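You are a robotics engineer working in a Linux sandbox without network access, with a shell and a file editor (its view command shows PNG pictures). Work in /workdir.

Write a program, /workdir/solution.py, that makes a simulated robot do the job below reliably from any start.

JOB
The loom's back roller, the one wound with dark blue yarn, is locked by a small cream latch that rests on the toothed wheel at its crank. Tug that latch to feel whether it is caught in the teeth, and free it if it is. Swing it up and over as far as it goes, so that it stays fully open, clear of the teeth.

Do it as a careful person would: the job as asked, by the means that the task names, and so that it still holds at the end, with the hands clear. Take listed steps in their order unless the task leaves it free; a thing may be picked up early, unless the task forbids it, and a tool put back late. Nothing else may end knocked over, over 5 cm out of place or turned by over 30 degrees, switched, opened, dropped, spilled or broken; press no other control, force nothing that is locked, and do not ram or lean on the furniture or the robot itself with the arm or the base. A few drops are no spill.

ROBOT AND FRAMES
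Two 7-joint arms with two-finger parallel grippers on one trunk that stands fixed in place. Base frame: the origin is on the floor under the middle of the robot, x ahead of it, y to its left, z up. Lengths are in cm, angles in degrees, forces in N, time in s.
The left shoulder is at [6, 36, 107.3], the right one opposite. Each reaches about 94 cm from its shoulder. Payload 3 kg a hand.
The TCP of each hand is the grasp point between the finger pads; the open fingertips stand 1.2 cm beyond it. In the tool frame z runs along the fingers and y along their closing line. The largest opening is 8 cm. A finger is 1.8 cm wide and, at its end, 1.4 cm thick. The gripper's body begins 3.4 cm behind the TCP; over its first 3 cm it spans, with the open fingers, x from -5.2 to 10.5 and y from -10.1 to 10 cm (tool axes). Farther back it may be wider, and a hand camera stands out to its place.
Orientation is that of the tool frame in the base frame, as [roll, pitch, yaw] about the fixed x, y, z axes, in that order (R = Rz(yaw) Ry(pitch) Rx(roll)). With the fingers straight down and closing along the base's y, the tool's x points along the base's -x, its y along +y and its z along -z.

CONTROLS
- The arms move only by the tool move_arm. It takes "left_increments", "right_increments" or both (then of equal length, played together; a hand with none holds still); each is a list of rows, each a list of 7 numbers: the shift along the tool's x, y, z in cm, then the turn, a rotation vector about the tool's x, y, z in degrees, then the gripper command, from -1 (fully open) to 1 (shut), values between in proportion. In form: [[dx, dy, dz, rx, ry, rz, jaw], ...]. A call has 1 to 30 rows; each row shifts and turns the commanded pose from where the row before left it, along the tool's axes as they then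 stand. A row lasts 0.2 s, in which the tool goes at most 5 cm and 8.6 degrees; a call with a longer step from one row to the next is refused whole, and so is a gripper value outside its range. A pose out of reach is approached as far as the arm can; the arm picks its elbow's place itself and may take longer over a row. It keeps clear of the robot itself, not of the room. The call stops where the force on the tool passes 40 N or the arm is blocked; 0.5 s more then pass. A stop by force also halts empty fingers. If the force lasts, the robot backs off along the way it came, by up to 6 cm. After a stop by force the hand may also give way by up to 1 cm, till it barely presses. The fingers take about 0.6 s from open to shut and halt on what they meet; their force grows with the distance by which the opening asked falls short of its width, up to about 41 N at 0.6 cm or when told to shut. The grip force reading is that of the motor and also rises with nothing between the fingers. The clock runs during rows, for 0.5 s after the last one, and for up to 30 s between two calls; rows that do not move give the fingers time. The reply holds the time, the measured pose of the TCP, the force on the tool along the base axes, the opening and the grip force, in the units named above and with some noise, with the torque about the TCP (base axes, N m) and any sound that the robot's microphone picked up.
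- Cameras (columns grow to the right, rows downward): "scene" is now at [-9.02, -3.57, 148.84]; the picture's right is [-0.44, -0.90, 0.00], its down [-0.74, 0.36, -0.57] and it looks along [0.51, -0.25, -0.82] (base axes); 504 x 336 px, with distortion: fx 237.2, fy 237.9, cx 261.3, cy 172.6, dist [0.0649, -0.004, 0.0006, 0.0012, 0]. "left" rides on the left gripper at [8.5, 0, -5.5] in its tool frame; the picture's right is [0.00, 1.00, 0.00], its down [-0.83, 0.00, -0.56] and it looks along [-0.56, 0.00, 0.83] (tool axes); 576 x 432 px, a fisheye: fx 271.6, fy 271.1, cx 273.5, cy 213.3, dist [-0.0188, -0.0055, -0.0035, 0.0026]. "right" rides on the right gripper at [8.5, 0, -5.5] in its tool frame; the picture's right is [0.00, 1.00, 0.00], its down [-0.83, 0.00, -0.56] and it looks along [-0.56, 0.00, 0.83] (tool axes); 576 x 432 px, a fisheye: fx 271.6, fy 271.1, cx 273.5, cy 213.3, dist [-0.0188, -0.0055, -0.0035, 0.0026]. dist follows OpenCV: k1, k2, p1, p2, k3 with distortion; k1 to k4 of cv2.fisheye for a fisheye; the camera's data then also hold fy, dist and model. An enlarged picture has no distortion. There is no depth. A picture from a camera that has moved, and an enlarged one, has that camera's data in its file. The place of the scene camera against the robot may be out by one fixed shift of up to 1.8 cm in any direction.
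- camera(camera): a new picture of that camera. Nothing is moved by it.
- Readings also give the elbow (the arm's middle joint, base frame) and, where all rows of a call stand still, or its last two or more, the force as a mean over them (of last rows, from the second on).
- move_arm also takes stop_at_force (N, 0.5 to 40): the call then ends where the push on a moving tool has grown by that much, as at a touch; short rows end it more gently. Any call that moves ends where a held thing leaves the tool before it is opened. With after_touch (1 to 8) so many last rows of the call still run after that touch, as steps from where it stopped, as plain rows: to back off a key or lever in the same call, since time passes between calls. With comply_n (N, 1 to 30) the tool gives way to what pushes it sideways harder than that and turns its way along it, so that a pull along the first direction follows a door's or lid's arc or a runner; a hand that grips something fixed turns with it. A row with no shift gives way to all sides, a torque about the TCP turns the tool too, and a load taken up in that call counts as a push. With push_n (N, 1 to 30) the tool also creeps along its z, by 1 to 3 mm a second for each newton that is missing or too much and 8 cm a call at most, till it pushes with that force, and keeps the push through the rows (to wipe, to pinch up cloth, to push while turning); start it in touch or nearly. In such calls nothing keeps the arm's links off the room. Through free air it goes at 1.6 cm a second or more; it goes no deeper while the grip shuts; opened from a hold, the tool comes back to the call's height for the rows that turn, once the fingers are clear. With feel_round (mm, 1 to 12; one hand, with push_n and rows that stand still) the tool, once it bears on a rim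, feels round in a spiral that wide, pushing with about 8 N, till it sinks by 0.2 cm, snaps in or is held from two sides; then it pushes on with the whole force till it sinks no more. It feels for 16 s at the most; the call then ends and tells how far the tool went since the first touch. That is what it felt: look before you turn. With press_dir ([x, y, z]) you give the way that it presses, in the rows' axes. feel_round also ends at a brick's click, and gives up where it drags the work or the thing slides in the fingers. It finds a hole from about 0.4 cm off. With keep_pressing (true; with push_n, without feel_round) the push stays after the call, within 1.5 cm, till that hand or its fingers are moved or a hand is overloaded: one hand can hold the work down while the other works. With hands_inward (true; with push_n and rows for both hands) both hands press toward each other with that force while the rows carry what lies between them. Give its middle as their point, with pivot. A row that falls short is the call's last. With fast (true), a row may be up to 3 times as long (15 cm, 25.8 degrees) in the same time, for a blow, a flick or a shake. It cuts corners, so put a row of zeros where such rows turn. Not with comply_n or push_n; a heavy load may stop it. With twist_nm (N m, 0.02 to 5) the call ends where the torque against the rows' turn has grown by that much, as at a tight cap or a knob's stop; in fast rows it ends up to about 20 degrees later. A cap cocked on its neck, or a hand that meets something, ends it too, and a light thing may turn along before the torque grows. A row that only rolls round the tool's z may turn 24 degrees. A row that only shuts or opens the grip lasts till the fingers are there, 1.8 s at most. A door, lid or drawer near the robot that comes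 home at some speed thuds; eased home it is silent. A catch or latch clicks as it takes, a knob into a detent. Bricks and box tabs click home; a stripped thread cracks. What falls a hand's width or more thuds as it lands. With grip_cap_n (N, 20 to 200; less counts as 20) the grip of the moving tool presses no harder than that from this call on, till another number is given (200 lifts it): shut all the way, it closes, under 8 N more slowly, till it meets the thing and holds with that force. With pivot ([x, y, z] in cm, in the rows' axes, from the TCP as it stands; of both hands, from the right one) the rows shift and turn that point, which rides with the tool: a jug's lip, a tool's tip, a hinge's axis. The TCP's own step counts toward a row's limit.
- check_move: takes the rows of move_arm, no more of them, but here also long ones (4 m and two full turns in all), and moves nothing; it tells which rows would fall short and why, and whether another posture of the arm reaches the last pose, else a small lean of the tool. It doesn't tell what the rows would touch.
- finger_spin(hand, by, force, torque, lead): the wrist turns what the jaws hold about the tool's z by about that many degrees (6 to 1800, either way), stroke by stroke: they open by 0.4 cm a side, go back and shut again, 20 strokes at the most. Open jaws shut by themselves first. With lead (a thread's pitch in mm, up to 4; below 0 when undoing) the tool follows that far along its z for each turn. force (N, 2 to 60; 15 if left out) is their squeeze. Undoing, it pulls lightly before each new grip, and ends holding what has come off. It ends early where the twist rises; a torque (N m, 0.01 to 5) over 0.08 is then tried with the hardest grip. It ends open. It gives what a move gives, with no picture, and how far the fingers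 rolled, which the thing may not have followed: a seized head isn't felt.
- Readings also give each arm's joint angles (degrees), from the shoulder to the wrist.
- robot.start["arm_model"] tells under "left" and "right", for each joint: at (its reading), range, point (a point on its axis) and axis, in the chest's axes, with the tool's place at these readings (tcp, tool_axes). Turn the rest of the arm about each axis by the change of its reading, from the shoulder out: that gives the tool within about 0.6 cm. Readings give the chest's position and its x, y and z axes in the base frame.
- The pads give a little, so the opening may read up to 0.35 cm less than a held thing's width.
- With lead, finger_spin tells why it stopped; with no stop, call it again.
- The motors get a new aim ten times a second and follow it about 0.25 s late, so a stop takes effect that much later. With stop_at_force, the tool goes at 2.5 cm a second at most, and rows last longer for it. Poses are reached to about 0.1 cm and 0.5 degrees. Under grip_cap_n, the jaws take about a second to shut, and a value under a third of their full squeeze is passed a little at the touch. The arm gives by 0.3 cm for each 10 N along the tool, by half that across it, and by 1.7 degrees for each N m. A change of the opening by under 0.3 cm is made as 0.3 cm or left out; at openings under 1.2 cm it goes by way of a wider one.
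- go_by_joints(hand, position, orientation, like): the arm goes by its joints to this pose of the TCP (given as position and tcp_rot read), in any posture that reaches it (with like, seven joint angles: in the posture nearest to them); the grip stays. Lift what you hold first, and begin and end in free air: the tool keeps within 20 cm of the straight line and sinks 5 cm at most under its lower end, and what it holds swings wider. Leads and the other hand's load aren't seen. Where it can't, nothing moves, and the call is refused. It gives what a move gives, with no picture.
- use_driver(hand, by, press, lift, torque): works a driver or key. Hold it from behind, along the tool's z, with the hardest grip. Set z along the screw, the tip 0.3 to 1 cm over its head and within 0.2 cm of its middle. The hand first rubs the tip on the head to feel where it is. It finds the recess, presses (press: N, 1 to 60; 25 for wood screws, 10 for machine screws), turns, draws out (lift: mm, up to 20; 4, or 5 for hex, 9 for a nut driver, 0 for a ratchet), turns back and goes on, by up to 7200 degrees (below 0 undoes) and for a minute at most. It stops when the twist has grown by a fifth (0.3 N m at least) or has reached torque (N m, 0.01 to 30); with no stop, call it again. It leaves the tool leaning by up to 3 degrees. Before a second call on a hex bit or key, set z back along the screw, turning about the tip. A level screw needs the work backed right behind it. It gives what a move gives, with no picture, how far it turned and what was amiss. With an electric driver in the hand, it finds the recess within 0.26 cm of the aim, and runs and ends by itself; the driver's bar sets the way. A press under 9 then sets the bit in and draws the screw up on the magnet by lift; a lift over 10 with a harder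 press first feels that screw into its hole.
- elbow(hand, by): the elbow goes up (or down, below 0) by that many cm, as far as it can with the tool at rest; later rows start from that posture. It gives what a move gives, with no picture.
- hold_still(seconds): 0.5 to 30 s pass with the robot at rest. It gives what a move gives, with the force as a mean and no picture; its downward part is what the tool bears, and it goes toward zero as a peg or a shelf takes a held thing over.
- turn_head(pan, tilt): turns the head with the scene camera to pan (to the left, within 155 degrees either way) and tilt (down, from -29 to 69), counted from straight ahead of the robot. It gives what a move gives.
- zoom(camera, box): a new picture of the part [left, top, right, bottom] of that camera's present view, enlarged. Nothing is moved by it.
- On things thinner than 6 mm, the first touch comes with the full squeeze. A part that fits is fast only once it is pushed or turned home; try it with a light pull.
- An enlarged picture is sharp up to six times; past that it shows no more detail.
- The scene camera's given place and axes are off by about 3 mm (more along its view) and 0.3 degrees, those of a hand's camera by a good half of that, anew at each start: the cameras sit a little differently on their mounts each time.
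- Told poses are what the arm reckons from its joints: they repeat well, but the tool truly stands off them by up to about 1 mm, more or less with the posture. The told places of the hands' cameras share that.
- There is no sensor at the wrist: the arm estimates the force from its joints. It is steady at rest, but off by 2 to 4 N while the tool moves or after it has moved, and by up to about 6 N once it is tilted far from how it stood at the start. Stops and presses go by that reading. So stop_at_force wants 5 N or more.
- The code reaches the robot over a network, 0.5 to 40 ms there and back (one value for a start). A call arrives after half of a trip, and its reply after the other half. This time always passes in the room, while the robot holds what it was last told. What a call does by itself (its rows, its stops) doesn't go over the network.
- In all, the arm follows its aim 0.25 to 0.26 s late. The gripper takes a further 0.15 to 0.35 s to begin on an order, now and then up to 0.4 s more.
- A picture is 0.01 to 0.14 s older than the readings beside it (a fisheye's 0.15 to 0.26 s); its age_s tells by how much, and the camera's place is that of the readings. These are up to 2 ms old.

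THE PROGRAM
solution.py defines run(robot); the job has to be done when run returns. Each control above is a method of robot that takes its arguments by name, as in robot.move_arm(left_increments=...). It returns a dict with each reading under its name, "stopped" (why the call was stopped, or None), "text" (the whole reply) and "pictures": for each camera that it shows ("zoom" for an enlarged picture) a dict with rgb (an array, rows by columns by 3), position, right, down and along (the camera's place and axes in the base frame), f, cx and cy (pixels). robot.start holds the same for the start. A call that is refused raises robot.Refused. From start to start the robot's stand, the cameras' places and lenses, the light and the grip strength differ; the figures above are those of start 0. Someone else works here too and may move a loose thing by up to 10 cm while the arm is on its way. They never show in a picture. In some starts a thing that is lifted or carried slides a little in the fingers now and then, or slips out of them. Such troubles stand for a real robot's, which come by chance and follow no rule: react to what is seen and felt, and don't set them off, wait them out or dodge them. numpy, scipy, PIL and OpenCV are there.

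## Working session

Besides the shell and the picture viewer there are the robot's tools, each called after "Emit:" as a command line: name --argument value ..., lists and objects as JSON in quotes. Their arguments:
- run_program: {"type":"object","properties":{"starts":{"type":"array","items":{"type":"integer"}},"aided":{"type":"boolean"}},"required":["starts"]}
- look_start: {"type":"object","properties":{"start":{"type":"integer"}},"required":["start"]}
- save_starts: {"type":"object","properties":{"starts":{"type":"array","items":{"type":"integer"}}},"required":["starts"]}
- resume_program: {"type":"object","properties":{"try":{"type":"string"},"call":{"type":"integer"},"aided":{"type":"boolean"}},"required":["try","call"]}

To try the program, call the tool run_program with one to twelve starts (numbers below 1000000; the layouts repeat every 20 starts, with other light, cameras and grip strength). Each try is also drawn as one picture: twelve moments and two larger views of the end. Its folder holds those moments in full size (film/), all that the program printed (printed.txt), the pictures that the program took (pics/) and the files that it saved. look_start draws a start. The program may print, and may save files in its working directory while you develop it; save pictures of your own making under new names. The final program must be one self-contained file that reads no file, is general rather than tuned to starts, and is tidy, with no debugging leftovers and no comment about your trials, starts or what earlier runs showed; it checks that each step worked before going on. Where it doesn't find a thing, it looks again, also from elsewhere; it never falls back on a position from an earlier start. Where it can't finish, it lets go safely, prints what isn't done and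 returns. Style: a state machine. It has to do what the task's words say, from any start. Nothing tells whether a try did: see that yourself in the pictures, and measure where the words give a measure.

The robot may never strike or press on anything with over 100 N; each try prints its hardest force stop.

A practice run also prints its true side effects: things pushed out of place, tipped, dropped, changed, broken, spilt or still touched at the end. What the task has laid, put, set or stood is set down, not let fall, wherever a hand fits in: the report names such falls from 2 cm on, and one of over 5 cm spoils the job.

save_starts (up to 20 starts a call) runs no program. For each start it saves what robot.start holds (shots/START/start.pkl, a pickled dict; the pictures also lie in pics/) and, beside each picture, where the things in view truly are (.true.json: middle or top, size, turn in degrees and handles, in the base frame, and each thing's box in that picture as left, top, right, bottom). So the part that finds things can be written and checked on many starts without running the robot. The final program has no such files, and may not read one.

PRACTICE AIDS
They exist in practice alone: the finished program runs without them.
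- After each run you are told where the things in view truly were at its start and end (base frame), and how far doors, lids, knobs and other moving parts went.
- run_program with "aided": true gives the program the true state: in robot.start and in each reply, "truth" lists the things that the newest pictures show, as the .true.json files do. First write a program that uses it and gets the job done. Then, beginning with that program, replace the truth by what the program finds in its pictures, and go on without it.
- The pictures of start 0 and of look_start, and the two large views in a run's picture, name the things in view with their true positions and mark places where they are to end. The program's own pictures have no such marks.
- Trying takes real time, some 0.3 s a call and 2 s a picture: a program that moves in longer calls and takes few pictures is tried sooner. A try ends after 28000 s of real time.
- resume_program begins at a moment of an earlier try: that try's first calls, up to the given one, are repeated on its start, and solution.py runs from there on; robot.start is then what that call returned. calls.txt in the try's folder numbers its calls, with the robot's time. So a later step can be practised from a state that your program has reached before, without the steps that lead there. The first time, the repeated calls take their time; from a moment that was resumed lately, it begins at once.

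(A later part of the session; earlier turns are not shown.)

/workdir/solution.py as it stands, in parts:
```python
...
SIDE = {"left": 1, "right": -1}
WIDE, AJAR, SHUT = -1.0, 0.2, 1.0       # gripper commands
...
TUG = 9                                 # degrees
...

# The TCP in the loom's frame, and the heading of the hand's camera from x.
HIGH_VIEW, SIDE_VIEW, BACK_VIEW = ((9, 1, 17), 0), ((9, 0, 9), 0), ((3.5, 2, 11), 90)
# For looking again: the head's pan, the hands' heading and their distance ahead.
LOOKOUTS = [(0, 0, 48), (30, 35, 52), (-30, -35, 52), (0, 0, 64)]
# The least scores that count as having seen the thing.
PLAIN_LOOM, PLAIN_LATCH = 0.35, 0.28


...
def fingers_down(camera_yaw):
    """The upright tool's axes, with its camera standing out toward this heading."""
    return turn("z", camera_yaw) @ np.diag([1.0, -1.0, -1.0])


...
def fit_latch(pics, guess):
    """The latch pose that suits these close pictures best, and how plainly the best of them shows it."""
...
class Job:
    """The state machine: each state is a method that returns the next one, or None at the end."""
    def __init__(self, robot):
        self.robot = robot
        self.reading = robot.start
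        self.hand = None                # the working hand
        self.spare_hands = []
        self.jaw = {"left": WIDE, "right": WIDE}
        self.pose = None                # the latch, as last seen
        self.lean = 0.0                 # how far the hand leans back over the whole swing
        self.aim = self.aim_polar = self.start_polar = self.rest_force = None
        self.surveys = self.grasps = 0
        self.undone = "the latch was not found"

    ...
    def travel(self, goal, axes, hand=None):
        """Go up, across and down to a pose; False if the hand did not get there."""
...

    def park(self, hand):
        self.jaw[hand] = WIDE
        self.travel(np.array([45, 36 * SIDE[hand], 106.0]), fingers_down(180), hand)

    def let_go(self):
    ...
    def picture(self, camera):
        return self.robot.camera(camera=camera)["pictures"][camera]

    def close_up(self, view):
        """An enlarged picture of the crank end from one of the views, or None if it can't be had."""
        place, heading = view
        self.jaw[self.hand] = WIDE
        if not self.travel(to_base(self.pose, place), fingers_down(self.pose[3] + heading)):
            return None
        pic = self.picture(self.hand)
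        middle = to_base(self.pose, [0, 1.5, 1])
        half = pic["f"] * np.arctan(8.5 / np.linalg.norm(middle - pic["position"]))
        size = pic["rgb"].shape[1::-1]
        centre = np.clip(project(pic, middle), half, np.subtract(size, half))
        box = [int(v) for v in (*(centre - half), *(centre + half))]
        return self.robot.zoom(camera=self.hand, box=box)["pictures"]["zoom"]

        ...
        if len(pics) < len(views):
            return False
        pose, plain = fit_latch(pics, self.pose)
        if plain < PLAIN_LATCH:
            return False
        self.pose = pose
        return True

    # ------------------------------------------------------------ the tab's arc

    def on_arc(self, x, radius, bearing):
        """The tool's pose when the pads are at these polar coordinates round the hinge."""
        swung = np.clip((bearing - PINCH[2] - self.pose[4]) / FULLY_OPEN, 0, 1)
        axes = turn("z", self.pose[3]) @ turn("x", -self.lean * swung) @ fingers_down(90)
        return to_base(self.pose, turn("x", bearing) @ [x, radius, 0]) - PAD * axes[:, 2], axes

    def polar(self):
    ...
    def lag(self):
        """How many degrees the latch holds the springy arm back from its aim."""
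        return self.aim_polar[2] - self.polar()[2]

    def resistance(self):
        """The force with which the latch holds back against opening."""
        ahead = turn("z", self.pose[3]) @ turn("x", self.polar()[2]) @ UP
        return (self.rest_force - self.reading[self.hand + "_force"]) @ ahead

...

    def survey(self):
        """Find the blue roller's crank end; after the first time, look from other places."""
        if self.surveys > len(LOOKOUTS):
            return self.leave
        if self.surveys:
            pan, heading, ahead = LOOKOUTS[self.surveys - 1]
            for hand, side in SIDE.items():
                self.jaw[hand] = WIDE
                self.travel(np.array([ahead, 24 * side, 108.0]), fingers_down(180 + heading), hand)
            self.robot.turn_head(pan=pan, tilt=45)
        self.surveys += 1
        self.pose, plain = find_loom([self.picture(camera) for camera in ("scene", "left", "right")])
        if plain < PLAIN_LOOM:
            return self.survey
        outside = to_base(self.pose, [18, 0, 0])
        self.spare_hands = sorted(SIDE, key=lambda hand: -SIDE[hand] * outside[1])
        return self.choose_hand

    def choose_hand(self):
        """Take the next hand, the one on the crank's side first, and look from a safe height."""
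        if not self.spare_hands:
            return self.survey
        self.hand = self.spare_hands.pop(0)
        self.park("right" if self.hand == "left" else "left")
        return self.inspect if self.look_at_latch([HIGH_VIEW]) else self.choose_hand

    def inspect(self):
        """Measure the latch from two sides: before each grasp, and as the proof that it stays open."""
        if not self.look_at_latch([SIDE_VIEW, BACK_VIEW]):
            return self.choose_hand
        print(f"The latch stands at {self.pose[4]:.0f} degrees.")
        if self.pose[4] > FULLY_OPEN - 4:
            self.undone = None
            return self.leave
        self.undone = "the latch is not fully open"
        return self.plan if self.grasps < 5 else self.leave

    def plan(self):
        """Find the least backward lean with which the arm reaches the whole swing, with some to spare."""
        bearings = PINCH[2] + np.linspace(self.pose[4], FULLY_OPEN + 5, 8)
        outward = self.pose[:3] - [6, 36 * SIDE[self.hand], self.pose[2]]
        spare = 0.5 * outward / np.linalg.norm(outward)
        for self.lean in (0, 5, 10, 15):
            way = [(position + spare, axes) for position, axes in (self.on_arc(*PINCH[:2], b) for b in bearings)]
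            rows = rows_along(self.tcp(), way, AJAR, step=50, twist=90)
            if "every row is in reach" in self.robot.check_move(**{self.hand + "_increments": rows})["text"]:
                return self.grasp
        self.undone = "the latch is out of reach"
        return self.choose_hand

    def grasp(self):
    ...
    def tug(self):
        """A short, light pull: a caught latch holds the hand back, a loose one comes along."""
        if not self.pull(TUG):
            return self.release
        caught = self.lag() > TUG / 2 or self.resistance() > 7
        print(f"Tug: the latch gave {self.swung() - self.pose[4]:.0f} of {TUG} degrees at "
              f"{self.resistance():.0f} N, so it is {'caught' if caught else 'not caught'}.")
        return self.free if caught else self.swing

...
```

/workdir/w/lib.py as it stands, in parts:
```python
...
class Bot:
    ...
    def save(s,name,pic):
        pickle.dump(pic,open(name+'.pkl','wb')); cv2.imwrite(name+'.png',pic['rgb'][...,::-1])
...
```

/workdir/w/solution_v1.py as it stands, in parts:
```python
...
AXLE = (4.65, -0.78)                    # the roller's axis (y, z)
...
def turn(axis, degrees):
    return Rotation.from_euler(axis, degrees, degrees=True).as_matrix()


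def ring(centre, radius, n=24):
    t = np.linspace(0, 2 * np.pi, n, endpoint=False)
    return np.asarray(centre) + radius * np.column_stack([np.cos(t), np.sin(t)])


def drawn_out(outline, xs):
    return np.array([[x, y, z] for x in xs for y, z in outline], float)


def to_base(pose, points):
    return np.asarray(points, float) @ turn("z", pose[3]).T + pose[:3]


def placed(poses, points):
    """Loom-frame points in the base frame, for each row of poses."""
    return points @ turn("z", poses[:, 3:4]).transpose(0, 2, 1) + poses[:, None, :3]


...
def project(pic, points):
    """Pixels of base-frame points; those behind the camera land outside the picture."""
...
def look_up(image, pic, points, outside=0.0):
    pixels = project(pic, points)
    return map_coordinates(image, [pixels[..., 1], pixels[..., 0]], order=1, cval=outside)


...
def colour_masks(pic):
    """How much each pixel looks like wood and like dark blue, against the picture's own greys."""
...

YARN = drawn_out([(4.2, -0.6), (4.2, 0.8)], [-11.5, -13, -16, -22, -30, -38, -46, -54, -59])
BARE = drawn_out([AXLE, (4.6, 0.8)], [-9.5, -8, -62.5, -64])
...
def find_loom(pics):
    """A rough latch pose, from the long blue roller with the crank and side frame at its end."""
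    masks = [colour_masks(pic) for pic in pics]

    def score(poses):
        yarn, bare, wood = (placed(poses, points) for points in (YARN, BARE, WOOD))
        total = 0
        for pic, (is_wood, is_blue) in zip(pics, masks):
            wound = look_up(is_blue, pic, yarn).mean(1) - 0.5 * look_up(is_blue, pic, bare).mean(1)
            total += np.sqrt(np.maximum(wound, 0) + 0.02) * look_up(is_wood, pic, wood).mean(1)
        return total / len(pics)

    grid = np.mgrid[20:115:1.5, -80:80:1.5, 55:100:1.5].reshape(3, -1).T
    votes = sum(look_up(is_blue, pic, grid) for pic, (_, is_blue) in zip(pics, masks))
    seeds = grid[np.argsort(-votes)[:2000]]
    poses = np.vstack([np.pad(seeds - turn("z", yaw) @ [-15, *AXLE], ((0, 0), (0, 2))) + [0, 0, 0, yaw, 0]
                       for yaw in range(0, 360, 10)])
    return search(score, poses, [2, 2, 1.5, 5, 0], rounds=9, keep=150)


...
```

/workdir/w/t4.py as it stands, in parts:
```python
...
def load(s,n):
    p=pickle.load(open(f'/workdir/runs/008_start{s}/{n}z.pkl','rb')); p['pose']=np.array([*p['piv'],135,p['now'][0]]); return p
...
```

Emit:
save_starts --starts '[1000,1001,1002,1003,1004,1005,1006,1007,1008,1009,1010,1011,1012,1013,1014,1015,1016,1017,1018,1019]'

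```text
shots/1000: start.pkl, pics/000_scene.true.json, pics/000_right.true.json, pics/000_left.true.json
shots/1001: start.pkl, pics/000_scene.true.json, pics/000_right.true.json, pics/000_left.true.json
shots/1002: start.pkl, pics/000_scene.true.json, pics/000_right.true.json, pics/000_left.true.json
shots/1003: start.pkl, pics/000_scene.true.json, pics/000_right.true.json, pics/000_left.true.json
shots/1004: start.pkl, pics/000_scene.true.json, pics/000_right.true.json, pics/000_left.true.json
shots/1005: start.pkl, pics/000_scene.true.json, pics/000_right.true.json, pics/000_left.true.json
shots/1006: start.pkl, pics/000_scene.true.json, pics/000_right.true.json, pics/000_left.true.json
shots/1007: start.pkl, pics/000_scene.true.json, pics/000_right.true.json, pics/000_left.true.json
shots/1008: start.pkl, pics/000_scene.true.json, pics/000_right.true.json, pics/000_left.true.json
shots/1009: start.pkl, pics/000_scene.true.json, pics/000_right.true.json, pics/000_left.true.json
shots/1010: start.pkl, pics/000_scene.true.json, pics/000_right.true.json, pics/000_left.true.json
shots/1011: start.pkl, pics/000_scene.true.json, pics/000_right.true.json, pics/000_left.true.json
shots/1012: start.pkl, pics/000_scene.true.json, pics/000_right.true.json, pics/000_left.true.json
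shots/1013: start.pkl, pics/000_scene.true.json, pics/000_right.true.json, pics/000_left.true.json
shots/1014: start.pkl, pics/000_scene.true.json, pics/000_right.true.json, pics/000_left.true.json
shots/1015: start.pkl, pics/000_scene.true.json, pics/000_right.true.json, pics/000_left.true.json
shots/1016: start.pkl, pics/000_scene.true.json, pics/000_right.true.json, pics/000_left.true.json
shots/1017: start.pkl, pics/000_scene.true.json, pics/000_right.true.json, pics/000_left.true.json
shots/1018: start.pkl, pics/000_scene.true.json, pics/000_right.true.json, pics/000_left.true.json
shots/1019: start.pkl, pics/000_scene.true.json, pics/000_right.true.json, pics/000_left.true.json
```

Emit:
save_starts --starts '[1020,1021,1022,1023,1024,1025,1026,1027,1028,1029,1030,1031,1032,1033,1034,1035,1036,1037,1038,1039]'

```text
shots/1020: start.pkl, pics/000_scene.true.json, pics/000_right.true.json, pics/000_left.true.json
shots/1021: start.pkl, pics/000_scene.true.json, pics/000_right.true.json, pics/000_left.true.json
shots/1022: start.pkl, pics/000_scene.true.json, pics/000_right.true.json, pics/000_left.true.json
shots/1023: start.pkl, pics/000_scene.true.json, pics/000_right.true.json, pics/000_left.true.json
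shots/1024: start.pkl, pics/000_scene.true.json, pics/000_right.true.json, pics/000_left.true.json
shots/1025: start.pkl, pics/000_scene.true.json, pics/000_right.true.json, pics/000_left.true.json
shots/1026: start.pkl, pics/000_scene.true.json, pics/000_right.true.json, pics/000_left.true.json
shots/1027: start.pkl, pics/000_scene.true.json, pics/000_right.true.json, pics/000_left.true.json
shots/1028: start.pkl, pics/000_scene.true.json, pics/000_right.true.json, pics/000_left.true.json
shots/1029: start.pkl, pics/000_scene.true.json, pics/000_right.true.json, pics/000_left.true.json
shots/1030: start.pkl, pics/000_scene.true.json, pics/000_right.true.json, pics/000_left.true.json
shots/1031: start.pkl, pics/000_scene.true.json, pics/000_right.true.json, pics/000_left.true.json
shots/1032: start.pkl, pics/000_scene.true.json, pics/000_right.true.json, pics/000_left.true.json
shots/1033: start.pkl, pics/000_scene.true.json, pics/000_right.true.json, pics/000_left.true.json
shots/1034: start.pkl, pics/000_scene.true.json, pics/000_right.true.json, pics/000_left.true.json
shots/1035: start.pkl, pics/000_scene.true.json, pics/000_right.true.json, pics/000_left.true.json
shots/1036: start.pkl, pics/000_scene.true.json, pics/000_right.true.json, pics/000_left.true.json
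shots/1037: start.pkl, pics/000_scene.true.json, pics/000_right.true.json, pics/000_left.true.json
shots/1038: start.pkl, pics/000_scene.true.json, pics/000_right.true.json, pics/000_left.true.json
shots/1039: start.pkl, pics/000_scene.true.json, pics/000_right.true.json, pics/000_left.true.json
```

Emit:
save_starts --starts '[1040,1041,1042,1043,1044,1045,1046,1047,1048,1049,1050,1051,1052,1053,1054,1055,1056,1057,1058,1059]'

```text
shots/1040: start.pkl, pics/000_scene.true.json, pics/000_right.true.json, pics/000_left.true.json
shots/1041: start.pkl, pics/000_scene.true.json, pics/000_right.true.json, pics/000_left.true.json
shots/1042: start.pkl, pics/000_scene.true.json, pics/000_right.true.json, pics/000_left.true.json
shots/1043: start.pkl, pics/000_scene.true.json, pics/000_right.true.json, pics/000_left.true.json
shots/1044: start.pkl, pics/000_scene.true.json, pics/000_right.true.json, pics/000_left.true.json
shots/1045: start.pkl, pics/000_scene.true.json, pics/000_right.true.json, pics/000_left.true.json
shots/1046: start.pkl, pics/000_scene.true.json, pics/000_right.true.json, pics/000_left.true.json
shots/1047: start.pkl, pics/000_scene.true.json, pics/000_right.true.json, pics/000_left.true.json
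shots/1048: start.pkl, pics/000_scene.true.json, pics/000_right.true.json, pics/000_left.true.json
shots/1049: start.pkl, pics/000_scene.true.json, pics/000_right.true.json, pics/000_left.true.json
shots/1050: start.pkl, pics/000_scene.true.json, pics/000_right.true.json, pics/000_left.true.json
shots/1051: start.pkl, pics/000_scene.true.json, pics/000_right.true.json, pics/000_left.true.json
shots/1052: start.pkl, pics/000_scene.true.json, pics/000_right.true.json, pics/000_left.true.json
shots/1053: start.pkl, pics/000_scene.true.json, pics/000_right.true.json, pics/000_left.true.json
shots/1054: start.pkl, pics/000_scene.true.json, pics/000_right.true.json, pics/000_left.true.json
shots/1055: start.pkl, pics/000_scene.true.json, pics/000_right.true.json, pics/000_left.true.json
shots/1056: start.pkl, pics/000_scene.true.json, pics/000_right.true.json, pics/000_left.true.json
shots/1057: start.pkl, pics/000_scene.true.json, pics/000_right.true.json, pics/000_left.true.json
shots/1058: start.pkl, pics/000_scene.true.json, pics/000_right.true.json, pics/000_left.true.json
shots/1059: start.pkl, pics/000_scene.true.json, pics/000_right.true.json, pics/000_left.true.json
```

Emit:
save_starts --starts '[56,1076,1096,1116,1136,1071,1091,1111,1131,1060,1063,1066,1069,1080,1083,1086,1089,1061,1062,1064]'

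```text
shots/56: start.pkl, pics/000_scene.true.json, pics/000_right.true.json, pics/000_left.true.json
shots/1076: start.pkl, pics/000_scene.true.json, pics/000_right.true.json, pics/000_left.true.json
shots/1096: start.pkl, pics/000_scene.true.json, pics/000_right.true.json, pics/000_left.true.json
shots/1116: start.pkl, pics/000_scene.true.json, pics/000_right.true.json, pics/000_left.true.json
shots/1136: start.pkl, pics/000_scene.true.json, pics/000_right.true.json, pics/000_left.true.json
shots/1071: start.pkl, pics/000_scene.true.json, pics/000_right.true.json, pics/000_left.true.json
shots/1091: start.pkl, pics/000_scene.true.json, pics/000_right.true.json, pics/000_left.true.json
shots/1111: start.pkl, pics/000_scene.true.json, pics/000_right.true.json, pics/000_left.true.json
shots/1131: start.pkl, pics/000_scene.true.json, pics/000_right.true.json, pics/000_left.true.json
shots/1060: start.pkl, pics/000_scene.true.json, pics/000_right.true.json, pics/000_left.true.json
shots/1063: start.pkl, pics/000_scene.true.json, pics/000_right.true.json, pics/000_left.true.json
shots/1066: start.pkl, pics/000_scene.true.json, pics/000_right.true.json, pics/000_left.true.json
shots/1069: start.pkl, pics/000_scene.true.json, pics/000_right.true.json, pics/000_left.true.json
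shots/1080: start.pkl, pics/000_scene.true.json, pics/000_right.true.json, pics/000_left.true.json
shots/1083: start.pkl, pics/000_scene.true.json, pics/000_right.true.json, pics/000_left.true.json
shots/1086: start.pkl, pics/000_scene.true.json, pics/000_right.true.json, pics/000_left.true.json
shots/1089: start.pkl, pics/000_scene.true.json, pics/000_right.true.json, pics/000_left.true.json
shots/1061: start.pkl, pics/000_scene.true.json, pics/000_right.true.json, pics/000_left.true.json
shots/1062: start.pkl, pics/000_scene.true.json, pics/000_right.true.json, pics/000_left.true.json
shots/1064: start.pkl, pics/000_scene.true.json, pics/000_right.true.json, pics/000_left.true.json
```

```bash
cd /workdir && nproc && cat > w/t5.py <<'EOF'
import sys,pickle,json,time,os,importlib.util
os.environ['OMP_NUM_THREADS']='1'; os.environ['OPENBLAS_NUM_THREADS']='1'
import numpy as np
from multiprocessing import Pool
spec=importlib.util.spec_from_file_location('S',sys.argv[1]); S=importlib.util.module_from_spec(spec); spec.loader.exec_module(S)
def truth(s):
    for c in ('left','right','scene'):
        t=[x for x in json.load(open(f'shots/{s}/pics/000_{c}.true.json'))['things'] if 'pawl' in x['name']]
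        if t: return np.array(t[0]['pivot'])
def one(s):
    d=pickle.load(open(f'shots/{s}/start.pkl','rb')); piv=truth(s)
    pics=list(d['pictures'].values())
    p,sc=S.find_loom(pics)
    # the same with the roller painted grey
    masked=[]
    for pic in pics:
        q=dict(pic); rgb=pic['rgb'].copy()
        pts=S.to_base(np.r_[piv,135],S.drawn_out(S.ring((4.65,-.78),4.5,12),np.arange(-62,-9,1.0)))
        px=S.project(pic,pts).reshape(-1,12,2)
        for a,b in zip(px,px[1:]):
            h=S.cv2.convexHull(np.vstack([a,b]).astype(np.int32)); S.cv2.fillConvexPoly(rgb,h,(120,115,112))
        q['rgb']=rgb; masked.append(q)
    pf,scf=S.find_loom(masked)
    return s,(p[:3]-piv)@S.turn('z',135),p[3]-135,sc,pf,scf,piv,d['left_position'],d['right_position'],d['head pan, tilt']
if __name__=='__main__':
    ss=sorted(int(x) for x in os.listdir('shots') if x.isdigit())
    R=Pool(os.cpu_count()).map(one,ss)
    pickle.dump(R,open('w/t5.pkl','wb'))
    E=np.array([r[1] for r in R]); Y=np.array([r[2] for r in R]); SC=np.array([r[3] for r in R]); SF=np.array([r[5] for r in R])
    bad=(np.abs(E).max(1)>3.5)|(np.abs(Y)>6)
    print(len(R),'bad',bad.sum())
    for r,b in zip(R,bad):
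        if b: print('BAD',r[0],r[1].round(1),round(r[2],1),round(r[3],2))
    print('err mean',E[~bad].mean(0).round(2),'max',np.abs(E[~bad]).max(0).round(2),'yaw',np.abs(Y[~bad]).max().round(1))
    print('true',np.percentile(SC[~bad],[0,5,25,50,100]).round(2),'false',np.percentile(SF,[0,50,75,95,100]).round(2))
    for r in sorted(R,key=lambda r:r[3])[:4]: print('low',r[0],round(r[3],2))
    for r in sorted(R,key=lambda r:-r[5])[:4]: print('false',r[0],r[4].round(0),round(r[5],2))
EOF
time python w/t5.py w/solution_v1.py; python - <<'EOF'
import pickle,numpy as np
R=pickle.load(open('/workdir/w/t5.pkl','rb'))
for r in R:
    if r[0]%20 in (16,3): print(r[0],r[6].round(1),r[7],r[8],r[9])
L=np.array([r[7] for r in R]);Q=np.array([r[8] for r in R]);print(L.min(0),L.max(0),Q.min(0),Q.max(0))
print(np.unique(np.array([r[6] for r in R]).round(1),axis=0,return_counts=True))
EOF
```

```text
2
100 bad 4
BAD 56 [ 46.8 -35.9  -3.7] 14.3 0.55
BAD 1063 [ 47.9 -35.7  -2.4] 19.4 0.57
BAD 1089 [ 39.4 -24.8  -7.1] 79.4 0.49
BAD 1091 [ 47.9 -38.2  -4.3] 14.2 0.54
err mean [-0.48 -0.24  0.81] max [1.39 3.23 2.6 ] yaw 5.1
true [0.56 0.6  0.71 0.78 0.92] false [0.34 0.45 0.48 0.54 0.57]
low 1089 0.49
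low 1091 0.54
low 56 0.55
low 0 0.56
false 1063 [ 63.  54.  76. 154.   0.] 0.57
false 16 [ 68.  57.  76. 140.   0.] 0.56
false 56 [ 67.  57.  75. 149.   0.] 0.55
false 1055 [ 76.  51.  54. 219.   0.] 0.54
3 [71.8 -5.1 78.3] [65.41, 19.23, 106.15] [52.97, -27.05, 105.58] [5.5, 33.3]
16 [75.3 -1.6 78.3] [65.0, 25.31, 103.31] [51.78, -24.74, 106.02] [-15.0, 42.6]
56 [75.3 -1.6 78.3] [60.0, 23.53, 102.66] [48.32, -21.06, 99.79] [5.2, 52.5]
1003 [71.8 -5.1 78.3] [64.25, 27.31, 100.55] [57.93, -23.11, 98.18] [20.1, 32.6]
1016 [75.3 -1.6 78.3] [59.77, 24.66, 98.53] [55.23, -26.76, 98.53] [8.5, 45.2]
1023 [71.8 -5.1 78.3] [60.87, 24.75, 102.2] [47.7, -28.8, 104.99] [-1.7, 46.7]
1036 [75.3 -1.6 78.3] [50.99, 23.79, 96.31] [56.43, -22.12, 97.93] [-24.2, 58.1]
1043 [71.8 -5.1 78.3] [65.34, 23.47, 104.31] [53.87, -31.67, 96.02] [4.7, 38.4]
1056 [75.3 -1.6 78.3] [64.08, 21.43, 102.06] [47.94, -23.85, 102.71] [-18.8, 52.0]
1063 [71.8 -5.1 78.3] [57.43, 15.38, 103.56] [49.27, -21.83, 103.19] [1.4, 46.5]
1076 [75.3 -1.6 78.3] [62.64, 22.87, 95.56] [53.22, -28.26, 102.14] [-1.6, 40.9]
1083 [71.8 -5.1 78.3] [59.8, 17.16, 100.93] [49.05, -22.18, 99.81] [4.0, 42.5]
1096 [75.3 -1.6 78.3] [46.96, 24.37, 99.64] [65.03, -21.53, 97.26] [-2.0, 27.1]
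1116 [75.3 -1.6 78.3] [52.56, 16.22, 101.4] [56.06, -29.58, 102.46] [9.8, 44.7]
1136 [75.3 -1.6 78.3] [57.67, 25.34, 99.31] [58.12, -19.54, 102.41] [-4.4, 35.4]
[45.29 12.46 95.42] [ 65.41  29.92 106.15] [ 44.05 -37.35  95.35] [ 65.03 -17.34 106.26]
(array([[64.7,  1.9, 78.3],
       [68.3, -1.6, 78.3],
       [71.8, -5.1, 78.3],
       [75.3, -1.6, 78.3]]), array([18, 41, 24, 17]))
real	1m48.929s
user	3m3.024s
sys	0m3.311s
```

```bash
cd /workdir && cat > w/t6.py <<'EOF'
import sys,pickle,json,time,os,importlib.util
os.environ['OMP_NUM_THREADS']='1'; os.environ['OPENBLAS_NUM_THREADS']='1'
import numpy as np
spec=importlib.util.spec_from_file_location('S','w/solution_v1.py'); S=importlib.util.module_from_spec(spec); spec.loader.exec_module(S)
R=pickle.load(open('w/t5.pkl','rb'))
A=S.AXLE
XS=[-11.5,-13,-18,-24,-30,-36,-42,-48,-54,-59]
sets={'yarn':S.drawn_out([(4.2,-.6),(4.2,.8)],XS),'bare':S.BARE,'wood':S.WOOD,
 'behind':S.drawn_out([(9.5,-1)],[-12,-20,-30,-40,-50,-58]),
 'air':np.vstack([S.drawn_out([(12,-1)],[4,0,-4,-8]),S.drawn_out([(10,-1)],[8]),S.drawn_out([(9,-1)],[-6])])}
out={k:[] for k in ('t','f')}
for r in R:
    d=pickle.load(open(f'shots/{r[0]}/start.pkl','rb')); pics=[d['pictures'][c] for c in ('scene','left','right')]
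    M=[S.colour_masks(p) for p in pics]
    for k,pose in (('t',np.r_[r[6],135,0]),('f',r[4])):
        row=[]
        for pic,(w,b) in zip(pics,M):
            g=lambda im,n:S.look_up(im,pic,S.placed(pose[None],sets[n])).mean()
            row.append([g(b,'yarn'),g(b,'bare'),g(b,'behind'),g(w,'wood'),g(w,'air')])
        out[k].append(row)
np.set_printoptions(precision=2,suppress=True,linewidth=150)
for k in out:
    a=np.array(out[k]); print(k,'yarn bare behind wood air')
    for i,c in enumerate(('scene','left','right')): print(c,*[np.percentile(a[:,i],q,axis=0) for q in (2,50,98)])
EOF
python w/t6.py
```

```text
t yarn bare behind wood air
scene [0.   0.   0.   0.51 0.  ] [0.28 0.   0.   0.84 0.17] [0.63 0.05 0.04 0.95 0.28]
left [0.77 0.24 0.   0.76 0.  ] [0.85 0.36 0.   0.91 0.  ] [0.95 0.5  0.03 1.   0.01]
right [0.24 0.01 0.   0.4  0.  ] [0.95 0.38 0.   0.88 0.17] [1.   0.5  0.02 1.   0.38]
f yarn bare behind wood air
scene [0.05 0.   0.   0.58 0.03] [0.3  0.   0.   0.81 0.63] [0.51 0.13 0.36 0.99 0.97]
left [0.2  0.   0.   0.53 0.17] [0.44 0.   0.03 0.73 0.48] [0.99 0.5  0.5  1.   1.  ]
right [0. 0. 0. 0. 0.] [0.2  0.   0.   0.77 0.48] [0.45 0.16 0.34 0.97 0.97]
```

```bash
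cd /workdir && python - <<'EOF'
s=open('w/solution_v1.py').read()
a=s.index('YARN = drawn_out'); b=s.index('    grid = np.mgrid')
new='''YARN = drawn_out([(4.2, -0.6), (4.2, 0.8)], [-11.5, *range(-13, -60, -5)])
NO_YARN = np.vstack([drawn_out([AXLE, (4.6, 0.8)], [-9.5, -8]), drawn_out([(9, -1)], range(-12, -60, -15))])
WOOD = np.vstack([
    drawn_out(ring(AXLE, 2.5, 6), [3.3]),
    drawn_out([AXLE], [-6, -4, 1.5]),
    drawn_out([(7.8, -1.2), (4.6, 1.6), (0, 0.5), (-5, -2.2), (-5, -6), (-10, -5), (-16, -8)], [-1.6]),
])
NO_WOOD = np.array([[8, 10, -1], [4, 11, -1], [0, 12, -1], [-4, 12, -1], [-7, 9, -1]], float)


def find_loom(pics):
    """A rough latch pose, from the long blue roller with the crank and side frame at its end."""
    wood, blue = zip(*map(colour_masks, pics))

    def match(masks, poses, inside, outside):
        inside, outside = placed(poses, inside), placed(poses, outside)
        shares = [look_up(mask, pic, inside).mean(1) - 0.5 * look_up(mask, pic, outside).mean(1)
                  for pic, mask in zip(pics, masks)]
        return np.maximum(shares, 0.01).mean(0)

    def score(poses):
        return match(blue, poses, YARN, NO_YARN) * match(wood, poses, WOOD, NO_WOOD)

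'''
s=s[:a]+new+s[b:]
s=s.replace("votes = sum(look_up(is_blue, pic, grid) for pic, (_, is_blue) in zip(pics, masks))","votes = sum(look_up(mask, pic, grid) for pic, mask in zip(pics, blue))")
open('w/v2.py','w').write(s)
EOF
time python w/t5.py w/v2.py
```

```text
100 bad 0
err mean [-0.57 -0.15  0.52] max [2.84 2.24 2.13] yaw 2.0
true [0.3  0.46 0.56 0.66 0.89] false [0.1  0.19 0.22 0.27 0.33]
low 1091 0.3
low 56 0.36
low 1089 0.4
low 1063 0.4
false 10 [ 80.  53.  52. 236.   0.] 0.33
false 1055 [ 75.  51.  54. 219.   0.] 0.31
false 18 [ 84.  48.  52. 232.   0.] 0.28
false 1062 [ 71.  47.  50. 213.   0.] 0.28
real	2m10.616s
user	3m36.583s
sys	0m3.187s
```

```bash
cd /workdir && python - <<'EOF'
s=open('w/v2.py').read()
def rep(a,b,cnt=1):
    global s
    assert s.count(a)>=1,a
    s=s.replace(a,b)
rep('''# The TCP in the loom's frame, and the heading of the hand's camera from x.
HIGH_VIEW, SIDE_VIEW, BACK_VIEW = ((9, 1, 17), 0), ((9, 0, 9), 0), ((3.5, 2, 11), 90)
# For looking again: the head's pan, the hands' heading and their distance ahead.
LOOKOUTS = [(0, 0, 48), (30, 35, 52), (-30, -35, 52), (0, 0, 64)]
# The least scores that count as having seen the thing.
PLAIN_LOOM, PLAIN_LATCH = 0.35, 0.28
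''','''# Where to look from afar: the heading of head and hands, and the hands' distance ahead.
LOOKOUTS = [(0, 45), (-30, 50), (0, 58), (30, 50), (-15, 42)]
# Where to look from close by: the TCP in the loom's frame, and its camera's heading from x.
CLOSE_VIEWS = [((9, 0, 9), 0), ((3.5, 2, 11), 90)]
# The least scores that count as having seen the thing.
PLAIN_LOOM, PLAIN_LATCH = 0.15, 0.25
''')
rep('''        self.spare_hands = []
''','')
rep('''    def park(self, hand):
        self.jaw[hand] = WIDE
        self.travel(np.array([45, 36 * SIDE[hand], 106.0]), fingers_down(180), hand)
''','''    def park(self, hand, heading=0, ahead=45):
        """Bring a hand to shoulder height before its own shoulder, well away from the other one."""
        return self.travel(np.array([ahead, 36 * SIDE[hand], 106.0]), fingers_down(180 + heading), hand)
''')
a=s.index('    def close_up(self, view):'); b=s.index("    # ------------------------------------------------------------ the tab's arc")
s=s[:a]+'''    def close_up(self):
        """An enlarged picture of the crank end, from where the working hand is."""
        pic = self.picture(self.hand)
        middle = to_base(self.pose, [0, 1.5, 1])
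        half = pic["f"] * np.arctan(8.5 / np.linalg.norm(middle - pic["position"]))
        centre = np.clip(project(pic, middle), half, np.subtract(pic["rgb"].shape[1::-1], half))
        box = [int(v) for v in (*(centre - half), *(centre + half))]
        return self.robot.zoom(camera=self.hand, box=box)["pictures"]["zoom"]

    def measure(self, pics):
        """Update the latch's pose from these close-ups; False if they don't show it."""
        self.pose, plain = fit_latch(pics, self.pose)
        return plain > PLAIN_LATCH

'''+s[b:]
a=s.index('    def survey(self):'); b=s.index('        print(f"The latch stands at')
s=s[:a]+'''    def survey(self):
        """Find the blue roller's crank end, each time from another lookout."""
        if not self.lookouts:
            return self.leave
        heading, ahead = self.lookouts.pop(0)
        for hand in SIDE:
            if not self.park(hand, heading, ahead):
                return self.survey
        self.robot.turn_head(pan=heading, tilt=45)
        self.pose, plain = find_loom([self.picture(camera) for camera in ("scene", "left", "right")])
        return self.confirm if plain > PLAIN_LOOM else self.survey

    def confirm(self):
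        """Take the hand on the crank's side, and make out the latch itself before going near."""
        self.hand = "left" if to_base(self.pose, [18, 0, 0])[1] > 0 else "right"
        return self.inspect if self.measure([self.close_up()]) else self.survey

    def inspect(self):
        """Measure the latch from two sides: before each grasp, and as the proof that it stays open."""
        self.jaw[self.hand] = WIDE
        pics = []
        for place, heading in CLOSE_VIEWS:
            if not self.travel(to_base(self.pose, place), fingers_down(self.pose[3] + heading)):
                return self.survey
            pics.append(self.close_up())
        if not self.measure(pics):
            return self.survey
'''+s[b:]
rep('''        self.surveys = self.grasps = 0
''','''        self.lookouts = list(LOOKOUTS)
        self.grasps = 0
''')
rep('''        self.undone = "the latch is out of reach"
        return self.choose_hand
''','''        self.undone = "the latch is out of reach"
        return self.leave
''')
rep("caught = self.lag() > TUG / 2 or self.resistance() > 7","caught = self.lag() > 0.65 * TUG or self.resistance() > 10")
open('w/v2.py','w').write(s)
EOF
cat > w/e6.py <<'EOF'


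import pickle
def run(robot):
    job = Job(robot); out = []
    for heading, ahead in LOOKOUTS:
        ok = [job.park(h, heading, ahead) for h in SIDE]
        robot.turn_head(pan=heading, tilt=45)
        pics = [job.picture(c) for c in ("scene", "left", "right")]
        job.pose, plain = find_loom(pics)
        job.hand = "left"
        z = job.close_up()
        p2, pl2 = fit_latch([z], job.pose)
        out.append(dict(pics=pics, z=z, rough=job.pose, plain=plain, fine=p2, pl2=pl2, ok=ok, J=job.reading["left_joint angles"]))
    job.pose = np.array([63, 52, 76, 170, 0.]); out[0]["false"] = job.close_up()
    pickle.dump(out, open("look.pkl", "wb"))
EOF
cat w/v2.py w/e6.py > solution.py
```

```text
(no output)
```

Emit:
run_program --starts '[56,1091,1063,1089,70,62]'

```text
start 56: the program ran to its end; ended at 43 s after 42 calls; force stops 0; side effects: none; picture: runs/016_start56/film.png
truly, at the start (base frame, cm): warp beam pawl middle [73.9, -2.6, 80.2], turned to -0.0 degrees (shut 0.0, open 100.0); cone of yarn middle [76.0, 44.9, 80.5], turned -65.0 degrees; cone of yarn middle [65.4, 54.1, 80.5], turned -65.0 degrees
truly, at the end (base frame, cm): warp beam pawl middle [73.9, -2.6, 80.2], turned to -0.0 degrees (shut 0.0, open 100.0); cone of yarn middle [65.4, 54.1, 80.5], turned -65.0 degrees; cone of yarn middle [76.0, 44.9, 80.5], turned -65.0 degrees; reel of cord middle [58.3, 65.4, 77.0], turned 135.0 degrees
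truly, parts that move: warp beam pawl turns from 0 (shut) to 100 (open) degrees: -0 at the start, -0 to -0 on the way, -0 at the end

start 1091: the program ran to its end; ended at 43 s after 42 calls; force stops 0; side effects: none; picture: runs/016_start1091/film.png
truly, at the start (base frame, cm): warp beam pawl middle [73.9, -2.6, 80.2], turned to -0.0 degrees (shut 0.0, open 100.0); cone of yarn middle [76.0, 44.9, 80.5], turned -65.0 degrees; cone of yarn middle [65.4, 54.1, 80.5], turned -65.0 degrees
truly, at the end (base frame, cm): warp beam pawl middle [73.9, -2.6, 80.2], turned to -0.0 degrees (shut 0.0, open 100.0); cone of yarn middle [65.4, 54.1, 80.5], turned -65.0 degrees; cone of yarn middle [76.0, 44.9, 80.5], turned -65.0 degrees; reel of cord middle [58.3, 65.4, 77.0], turned 135.0 degrees
truly, parts that move: warp beam pawl turns from 0 (shut) to 100 (open) degrees: -0 at the start, -0 to -0 on the way, -0 at the end

start 1063: the program ran to its end; ended at 43 s after 42 calls; force stops 0; side effects: none; picture: runs/016_start1063/film.png
truly, at the start (base frame, cm): warp beam pawl middle [70.4, -6.2, 80.2], turned to -0.0 degrees (shut 0.0, open 100.0); cone of yarn middle [72.5, 41.4, 80.5], turned -65.0 degrees; cone of yarn middle [61.9, 50.6, 80.5], turned -65.0 degrees
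truly, at the end (base frame, cm): warp beam pawl middle [70.4, -6.2, 80.2], turned to -0.0 degrees (shut 0.0, open 100.0); cone of yarn middle [61.9, 50.6, 80.5], turned -65.0 degrees; cone of yarn middle [72.5, 41.4, 80.5], turned -65.0 degrees; reel of cord middle [54.8, 61.9, 77.0], turned 135.0 degrees
truly, parts that move: warp beam pawl turns from 0 (shut) to 100 (open) degrees: -0 at the start, -0 to -0 on the way, -0 at the end

start 1089: the program ran to its end; ended at 42 s after 42 calls; force stops 0; side effects: none; picture: runs/016_start1089/film.png
truly, at the start (base frame, cm): warp beam pawl middle [70.4, -6.2, 80.2], turned to -0.0 degrees (shut 0.0, open 100.0); cone of yarn middle [72.5, 41.4, 80.5], turned -65.0 degrees; cone of yarn middle [61.9, 50.6, 80.5], turned -65.0 degrees; warp beam crank middle [93.0, -32.9, 77.5], turned to -0.0 degrees (shut 0.0, open 360.0)
truly, at the end (base frame, cm): warp beam pawl middle [70.4, -6.2, 80.2], turned to -0.0 degrees (shut 0.0, open 100.0); cone of yarn middle [61.9, 50.6, 80.5], turned -65.0 degrees; cone of yarn middle [72.5, 41.4, 80.5], turned -65.0 degrees; reel of cord middle [54.8, 61.9, 77.0], turned 135.0 degrees
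truly, parts that move: warp beam pawl turns from 0 (shut) to 100 (open) degrees: -0 at the start, -0 to -0 on the way, -0 at the end; warp beam crank turns from 0 (shut) to 360 (open) degrees: -0 at the start, -0 to -0 on the way, -0 at the end

start 70: the program ran to its end; ended at 43 s after 42 calls; force stops 0; side effects: none; picture: runs/016_start70/film.png
truly, at the start (base frame, cm): warp beam pawl middle [63.3, 0.9, 80.2], turned to -0.0 degrees (shut 0.0, open 100.0); warp beam crank middle [85.9, -25.8, 77.5], turned to -0.0 degrees (shut 0.0, open 360.0); cone of yarn middle [65.4, 48.4, 80.5], turned -65.0 degrees; cone of yarn middle [54.8, 57.6, 80.5], turned -65.0 degrees; warp bundle middle [88.6, -2.5, 71.4]; warp bundle middle [90.8, -4.6, 71.2]; warp bundle middle [92.9, -6.7, 71.3]; warp bundle middle [86.7, 3.5, 74.0]; warp bundle middle [94.9, -9.0, 71.4]; warp bundle middle [88.6, 1.6, 73.1]; warp bundle middle [85.0, 5.7, 74.4]; rear heddle middle [101.3, -11.8, 75.3], turned 135.0 degrees
truly, at the end (base frame, cm): warp beam pawl middle [63.3, 0.9, 80.2], turned to -0.0 degrees (shut 0.0, open 100.0); cone of yarn middle [54.8, 57.6, 80.5], turned -65.0 degrees; cone of yarn middle [65.4, 48.4, 80.5], turned -65.0 degrees; reel of cord middle [47.7, 68.9, 77.0], turned 135.0 degrees
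truly, parts that move: warp beam pawl turns from 0 (shut) to 100 (open) degrees: -0 at the start, -0 to -0 on the way, -0 at the end; warp beam crank turns from 0 (shut) to 360 (open) degrees: -0 at the start, -0 to -0 on the way, -0 at the end

start 62: the program ran to its end; ended at 42 s after 42 calls; force stops 0; side effects: none; picture: runs/016_start62/film.png
truly, at the start (base frame, cm): warp beam pawl middle [66.8, -2.6, 80.2], turned to -0.0 degrees (shut 0.0, open 100.0); cone of yarn middle [68.9, 44.9, 80.5], turned -65.0 degrees; cone of yarn middle [58.3, 54.1, 80.5], turned -65.0 degrees; warp bundle middle [88.6, 2.1, 74.4]
truly, at the end (base frame, cm): warp beam pawl middle [66.8, -2.6, 80.2], turned to -0.0 degrees (shut 0.0, open 100.0); cone of yarn middle [58.3, 54.1, 80.5], turned -65.0 degrees; cone of yarn middle [68.9, 44.9, 80.5], turned -65.0 degrees; reel of cord middle [51.3, 65.4, 77.0], turned 135.0 degrees
truly, parts that move: warp beam pawl turns from 0 (shut) to 100 (open) degrees: -0 at the start, -0 to -0 on the way, -0 at the end; warp beam crank turns from 0 (shut) to 360 (open) degrees: -0 at the start, -0 to -0 on the way, -0 at the end
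```

```bash
cd /workdir && cp w/v2.py solution.py && cat > w/t7.py <<'EOF'
import pickle,numpy as np,sys,glob
sys.path.insert(0,'w'); import v2 as S
from PIL import Image
P=np.array([[71.80,-5.135,78.3],[64.73,1.94,78.3],[68.26,-1.60,78.3],[75.34,-1.60,78.3]])
PIV={56:3,1091:3,1063:0,1089:0,70:1,62:2}
np.set_printoptions(precision=1,suppress=True,linewidth=150)
for s,k in PIV.items():
    o=pickle.load(open(f'runs/016_start{s}/look.pkl','rb'))
    for i,d in enumerate(o):
        e=lambda p:np.r_[(p[:3]-P[k])@S.turn('z',135),p[3]-135,p[4]]
        print(s,i,d['ok'],'rough',e(d['rough']),round(d['plain'],2),'fine',e(d['fine']),round(d['pl2'],2))
    print('  false',S.fit_latch([o[0]['false']],np.array([63,52,76,170,0.]))[1].round(2), o[-1]['J'])
o=pickle.load(open(f'runs/016_start56/look.pkl','rb'))
W=Image.new('RGB',(1600,1500))
for i,d in enumerate(o):
    x=0
    for p in d['pics']+[d['z']]:
        im=Image.fromarray(p['rgb']); im=im.resize((im.size[0]*300//im.size[1],300)); W.paste(im,(x,300*i)); x+=im.size[0]
W.save('w/view_a.png')
EOF
python w/t7.py
```

```text
56 0 [np.True_, np.True_] rough [-2.4 -0.5 -0.1  0.7  0. ] 0.4 fine [-2.   0.  -1.2 -0.6 -3.2] 0.3
56 1 [np.True_, np.True_] rough [-1.  -2.3 -0.3 -1.3  0. ] 0.39 fine [-0.6  0.2 -0.3  0.2 -0.6] 0.29
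56 2 [np.True_, np.True_] rough [-0.9  0.5  0.5  1.4  0. ] 0.48 fine [-2.8  0.6 -2.2 -0.5 29.2] 0.19
56 3 [np.True_, np.True_] rough [-0.9  0.5  0.4  1.9  0. ] 0.27 fine [-2.6  0.3 -2.   0.3 75.8] 0.21
56 4 [np.True_, np.True_] rough [ 30.  -40.3 -25.9  51.1   0. ] 0.19 fine [ 33.3 -36.  -24.   56.   31.8] 0.02
  false 0.07 [8.5, -33.2, -8.1, 152.1, -4.8, 61.2, -10.8]
1091 0 [np.True_, np.True_] rough [-1.7 -0.4  0.2  0.1  0. ] 0.57 fine [-3.4  0.1 -2.5 -0.7 76.1] 0.16
1091 1 [np.True_, np.True_] rough [-2.4 -3.7 -1.1 -2.7  0. ] 0.36 fine [-4.5 -7.1 -4.5  2.   3.7] 0.11
1091 2 [np.True_, np.True_] rough [-0.8  0.5  0.7  1.1  0. ] 0.61 fine [-3.9  0.6 -3.2 -0.8 16.5] 0.24
1091 3 [np.True_, np.True_] rough [-1.1  0.1  0.6  0.6  0. ] 0.36 fine [-3.7  0.4 -3.2 -1.1 83.9] 0.11
1091 4 [np.True_, np.True_] rough [ 3.  -0.6  0.1 -0.2  0. ] 0.24 fine [-1.8 -0.  -2.   1.5 88.4] 0.01
  false 0.1 [8.6, -33.5, -8.2, 152.4, -5.0, 60.8, -10.4]
1063 0 [np.True_, np.True_] rough [-1.2 -0.   0.8  0.4  0. ] 0.48 fine [-4.5  0.5 -2.6 -0.6 19.9] 0.22
1063 1 [np.True_, np.True_] rough [-2.3 -7.1 -5.6 -1.1  0. ] 0.24 fine [-1.7 -8.6 -3.5 -3.7 16.2] 0.1
1063 2 [np.True_, np.True_] rough [ 0.7 -1.   0.7 -1.1  0. ] 0.47 fine [-4.   1.4 -2.8 -0.7 14. ] 0.22
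1063 3 [np.True_, np.True_] rough [-0.7  0.1  0.3  1.1  0. ] 0.24 fine [-3.5  0.5 -2.  -8.7 -8.4] 0.19
1063 4 [np.True_, np.True_] rough [ 46.7 -34.8  -4.6  18.4   0. ] 0.13 fine [ 47.5 -37.2  -3.2  11.8 101. ] 0.09
  false 0.1 [11.4, -34.0, -10.7, 152.6, -6.7, 60.8, -9.0]
1089 0 [np.True_, np.True_] rough [-1.1 -0.1  0.6 -0.4  0. ] 0.58 fine [-2.7  0.4 -1.8 -0.1 -3.7] 0.23
1089 1 [np.True_, np.True_] rough [-1.3 -1.   0.5 -1.4  0. ] 0.37 fine [ -1.1  -0.4  -1.    4.5 102.5] 0.07
1089 2 [np.True_, np.True_] rough [-0.5 -2.  -0.5 -2.   0. ] 0.6 fine [-3.9  1.5 -3.4 -0.6 12.7] 0.23
1089 3 [np.True_, np.True_] rough [-1.2  0.4  0.7 -0.3  0. ] 0.26 fine [-3.9  1.3 -3.7  0.8 -1.6] 0.1
1089 4 [np.True_, np.True_] rough [2.3 0.7 0.8 0.6 0. ] 0.25 fine [-4.2  0.9 -3.2  0.6  1.4] 0.09
  false 0.05 [13.3, -33.6, -12.6, 152.0, -7.7, 61.5, -8.7]
70 0 [np.True_, np.True_] rough [-0.5 -0.2  0.8 -0.6  0. ] 0.83 fine [-5.1  1.3 -4.9 -0.8  4.3] 0.03
70 1 [np.True_, np.True_] rough [ 0.7 -1.2  0.1 -0.9  0. ] 0.61 fine [-1.7  0.6 -1.6 -1.3 -1.1] 0.18
70 2 [np.True_, np.True_] rough [-0.6  0.1  1.   0.1  0. ] 0.82 fine [-3.   1.1 -3.2 -0.7 17.1] 0.24
70 3 [np.True_, np.True_] rough [ 1.  -0.1  0.2  1.4  0. ] 0.43 fine [-2.3  0.3 -2.3 -1.1 -3.3] 0.25
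70 4 [np.True_, np.True_] rough [-0.  -2.5 -0.8 -1.6  0. ] 0.44 fine [-3.9  0.7 -3.3 -1.4 55.4] 0.12
  false 0.06 [8.5, -33.2, -8.2, 152.0, -4.6, 61.3, -11.1]
62 0 [np.True_, np.True_] rough [-0.6 -0.2 -0.5  0.5  0. ] 0.74 fine [-0.5  0.4  0.1 -0.3 -1.5] 0.44
62 1 [np.True_, np.True_] rough [-0.9  1.1  1.   0.7  0. ] 0.59 fine [-3.4  1.7 -2.3 -3.3 95. ] 0.05
62 2 [np.True_, np.True_] rough [-0.7  0.7  1.   0.5  0. ] 0.78 fine [ 0.1  0.2  0.6 -0.2 -1.7] 0.45
62 3 [np.True_, np.True_] rough [-0.6  0.6 -0.2  2.3  0. ] 0.39 fine [-1.7  0.6 -0.9 -0.4  0.3] 0.33
62 4 [np.True_, np.True_] rough [-1.   0.2 -0.6  1.4  0. ] 0.41 fine [-4.8  1.5 -3.2 -0.6 27.6] 0.04
  false 0.01 [9.3, -33.6, -8.7, 152.5, -5.6, 60.8, -10.1]
```

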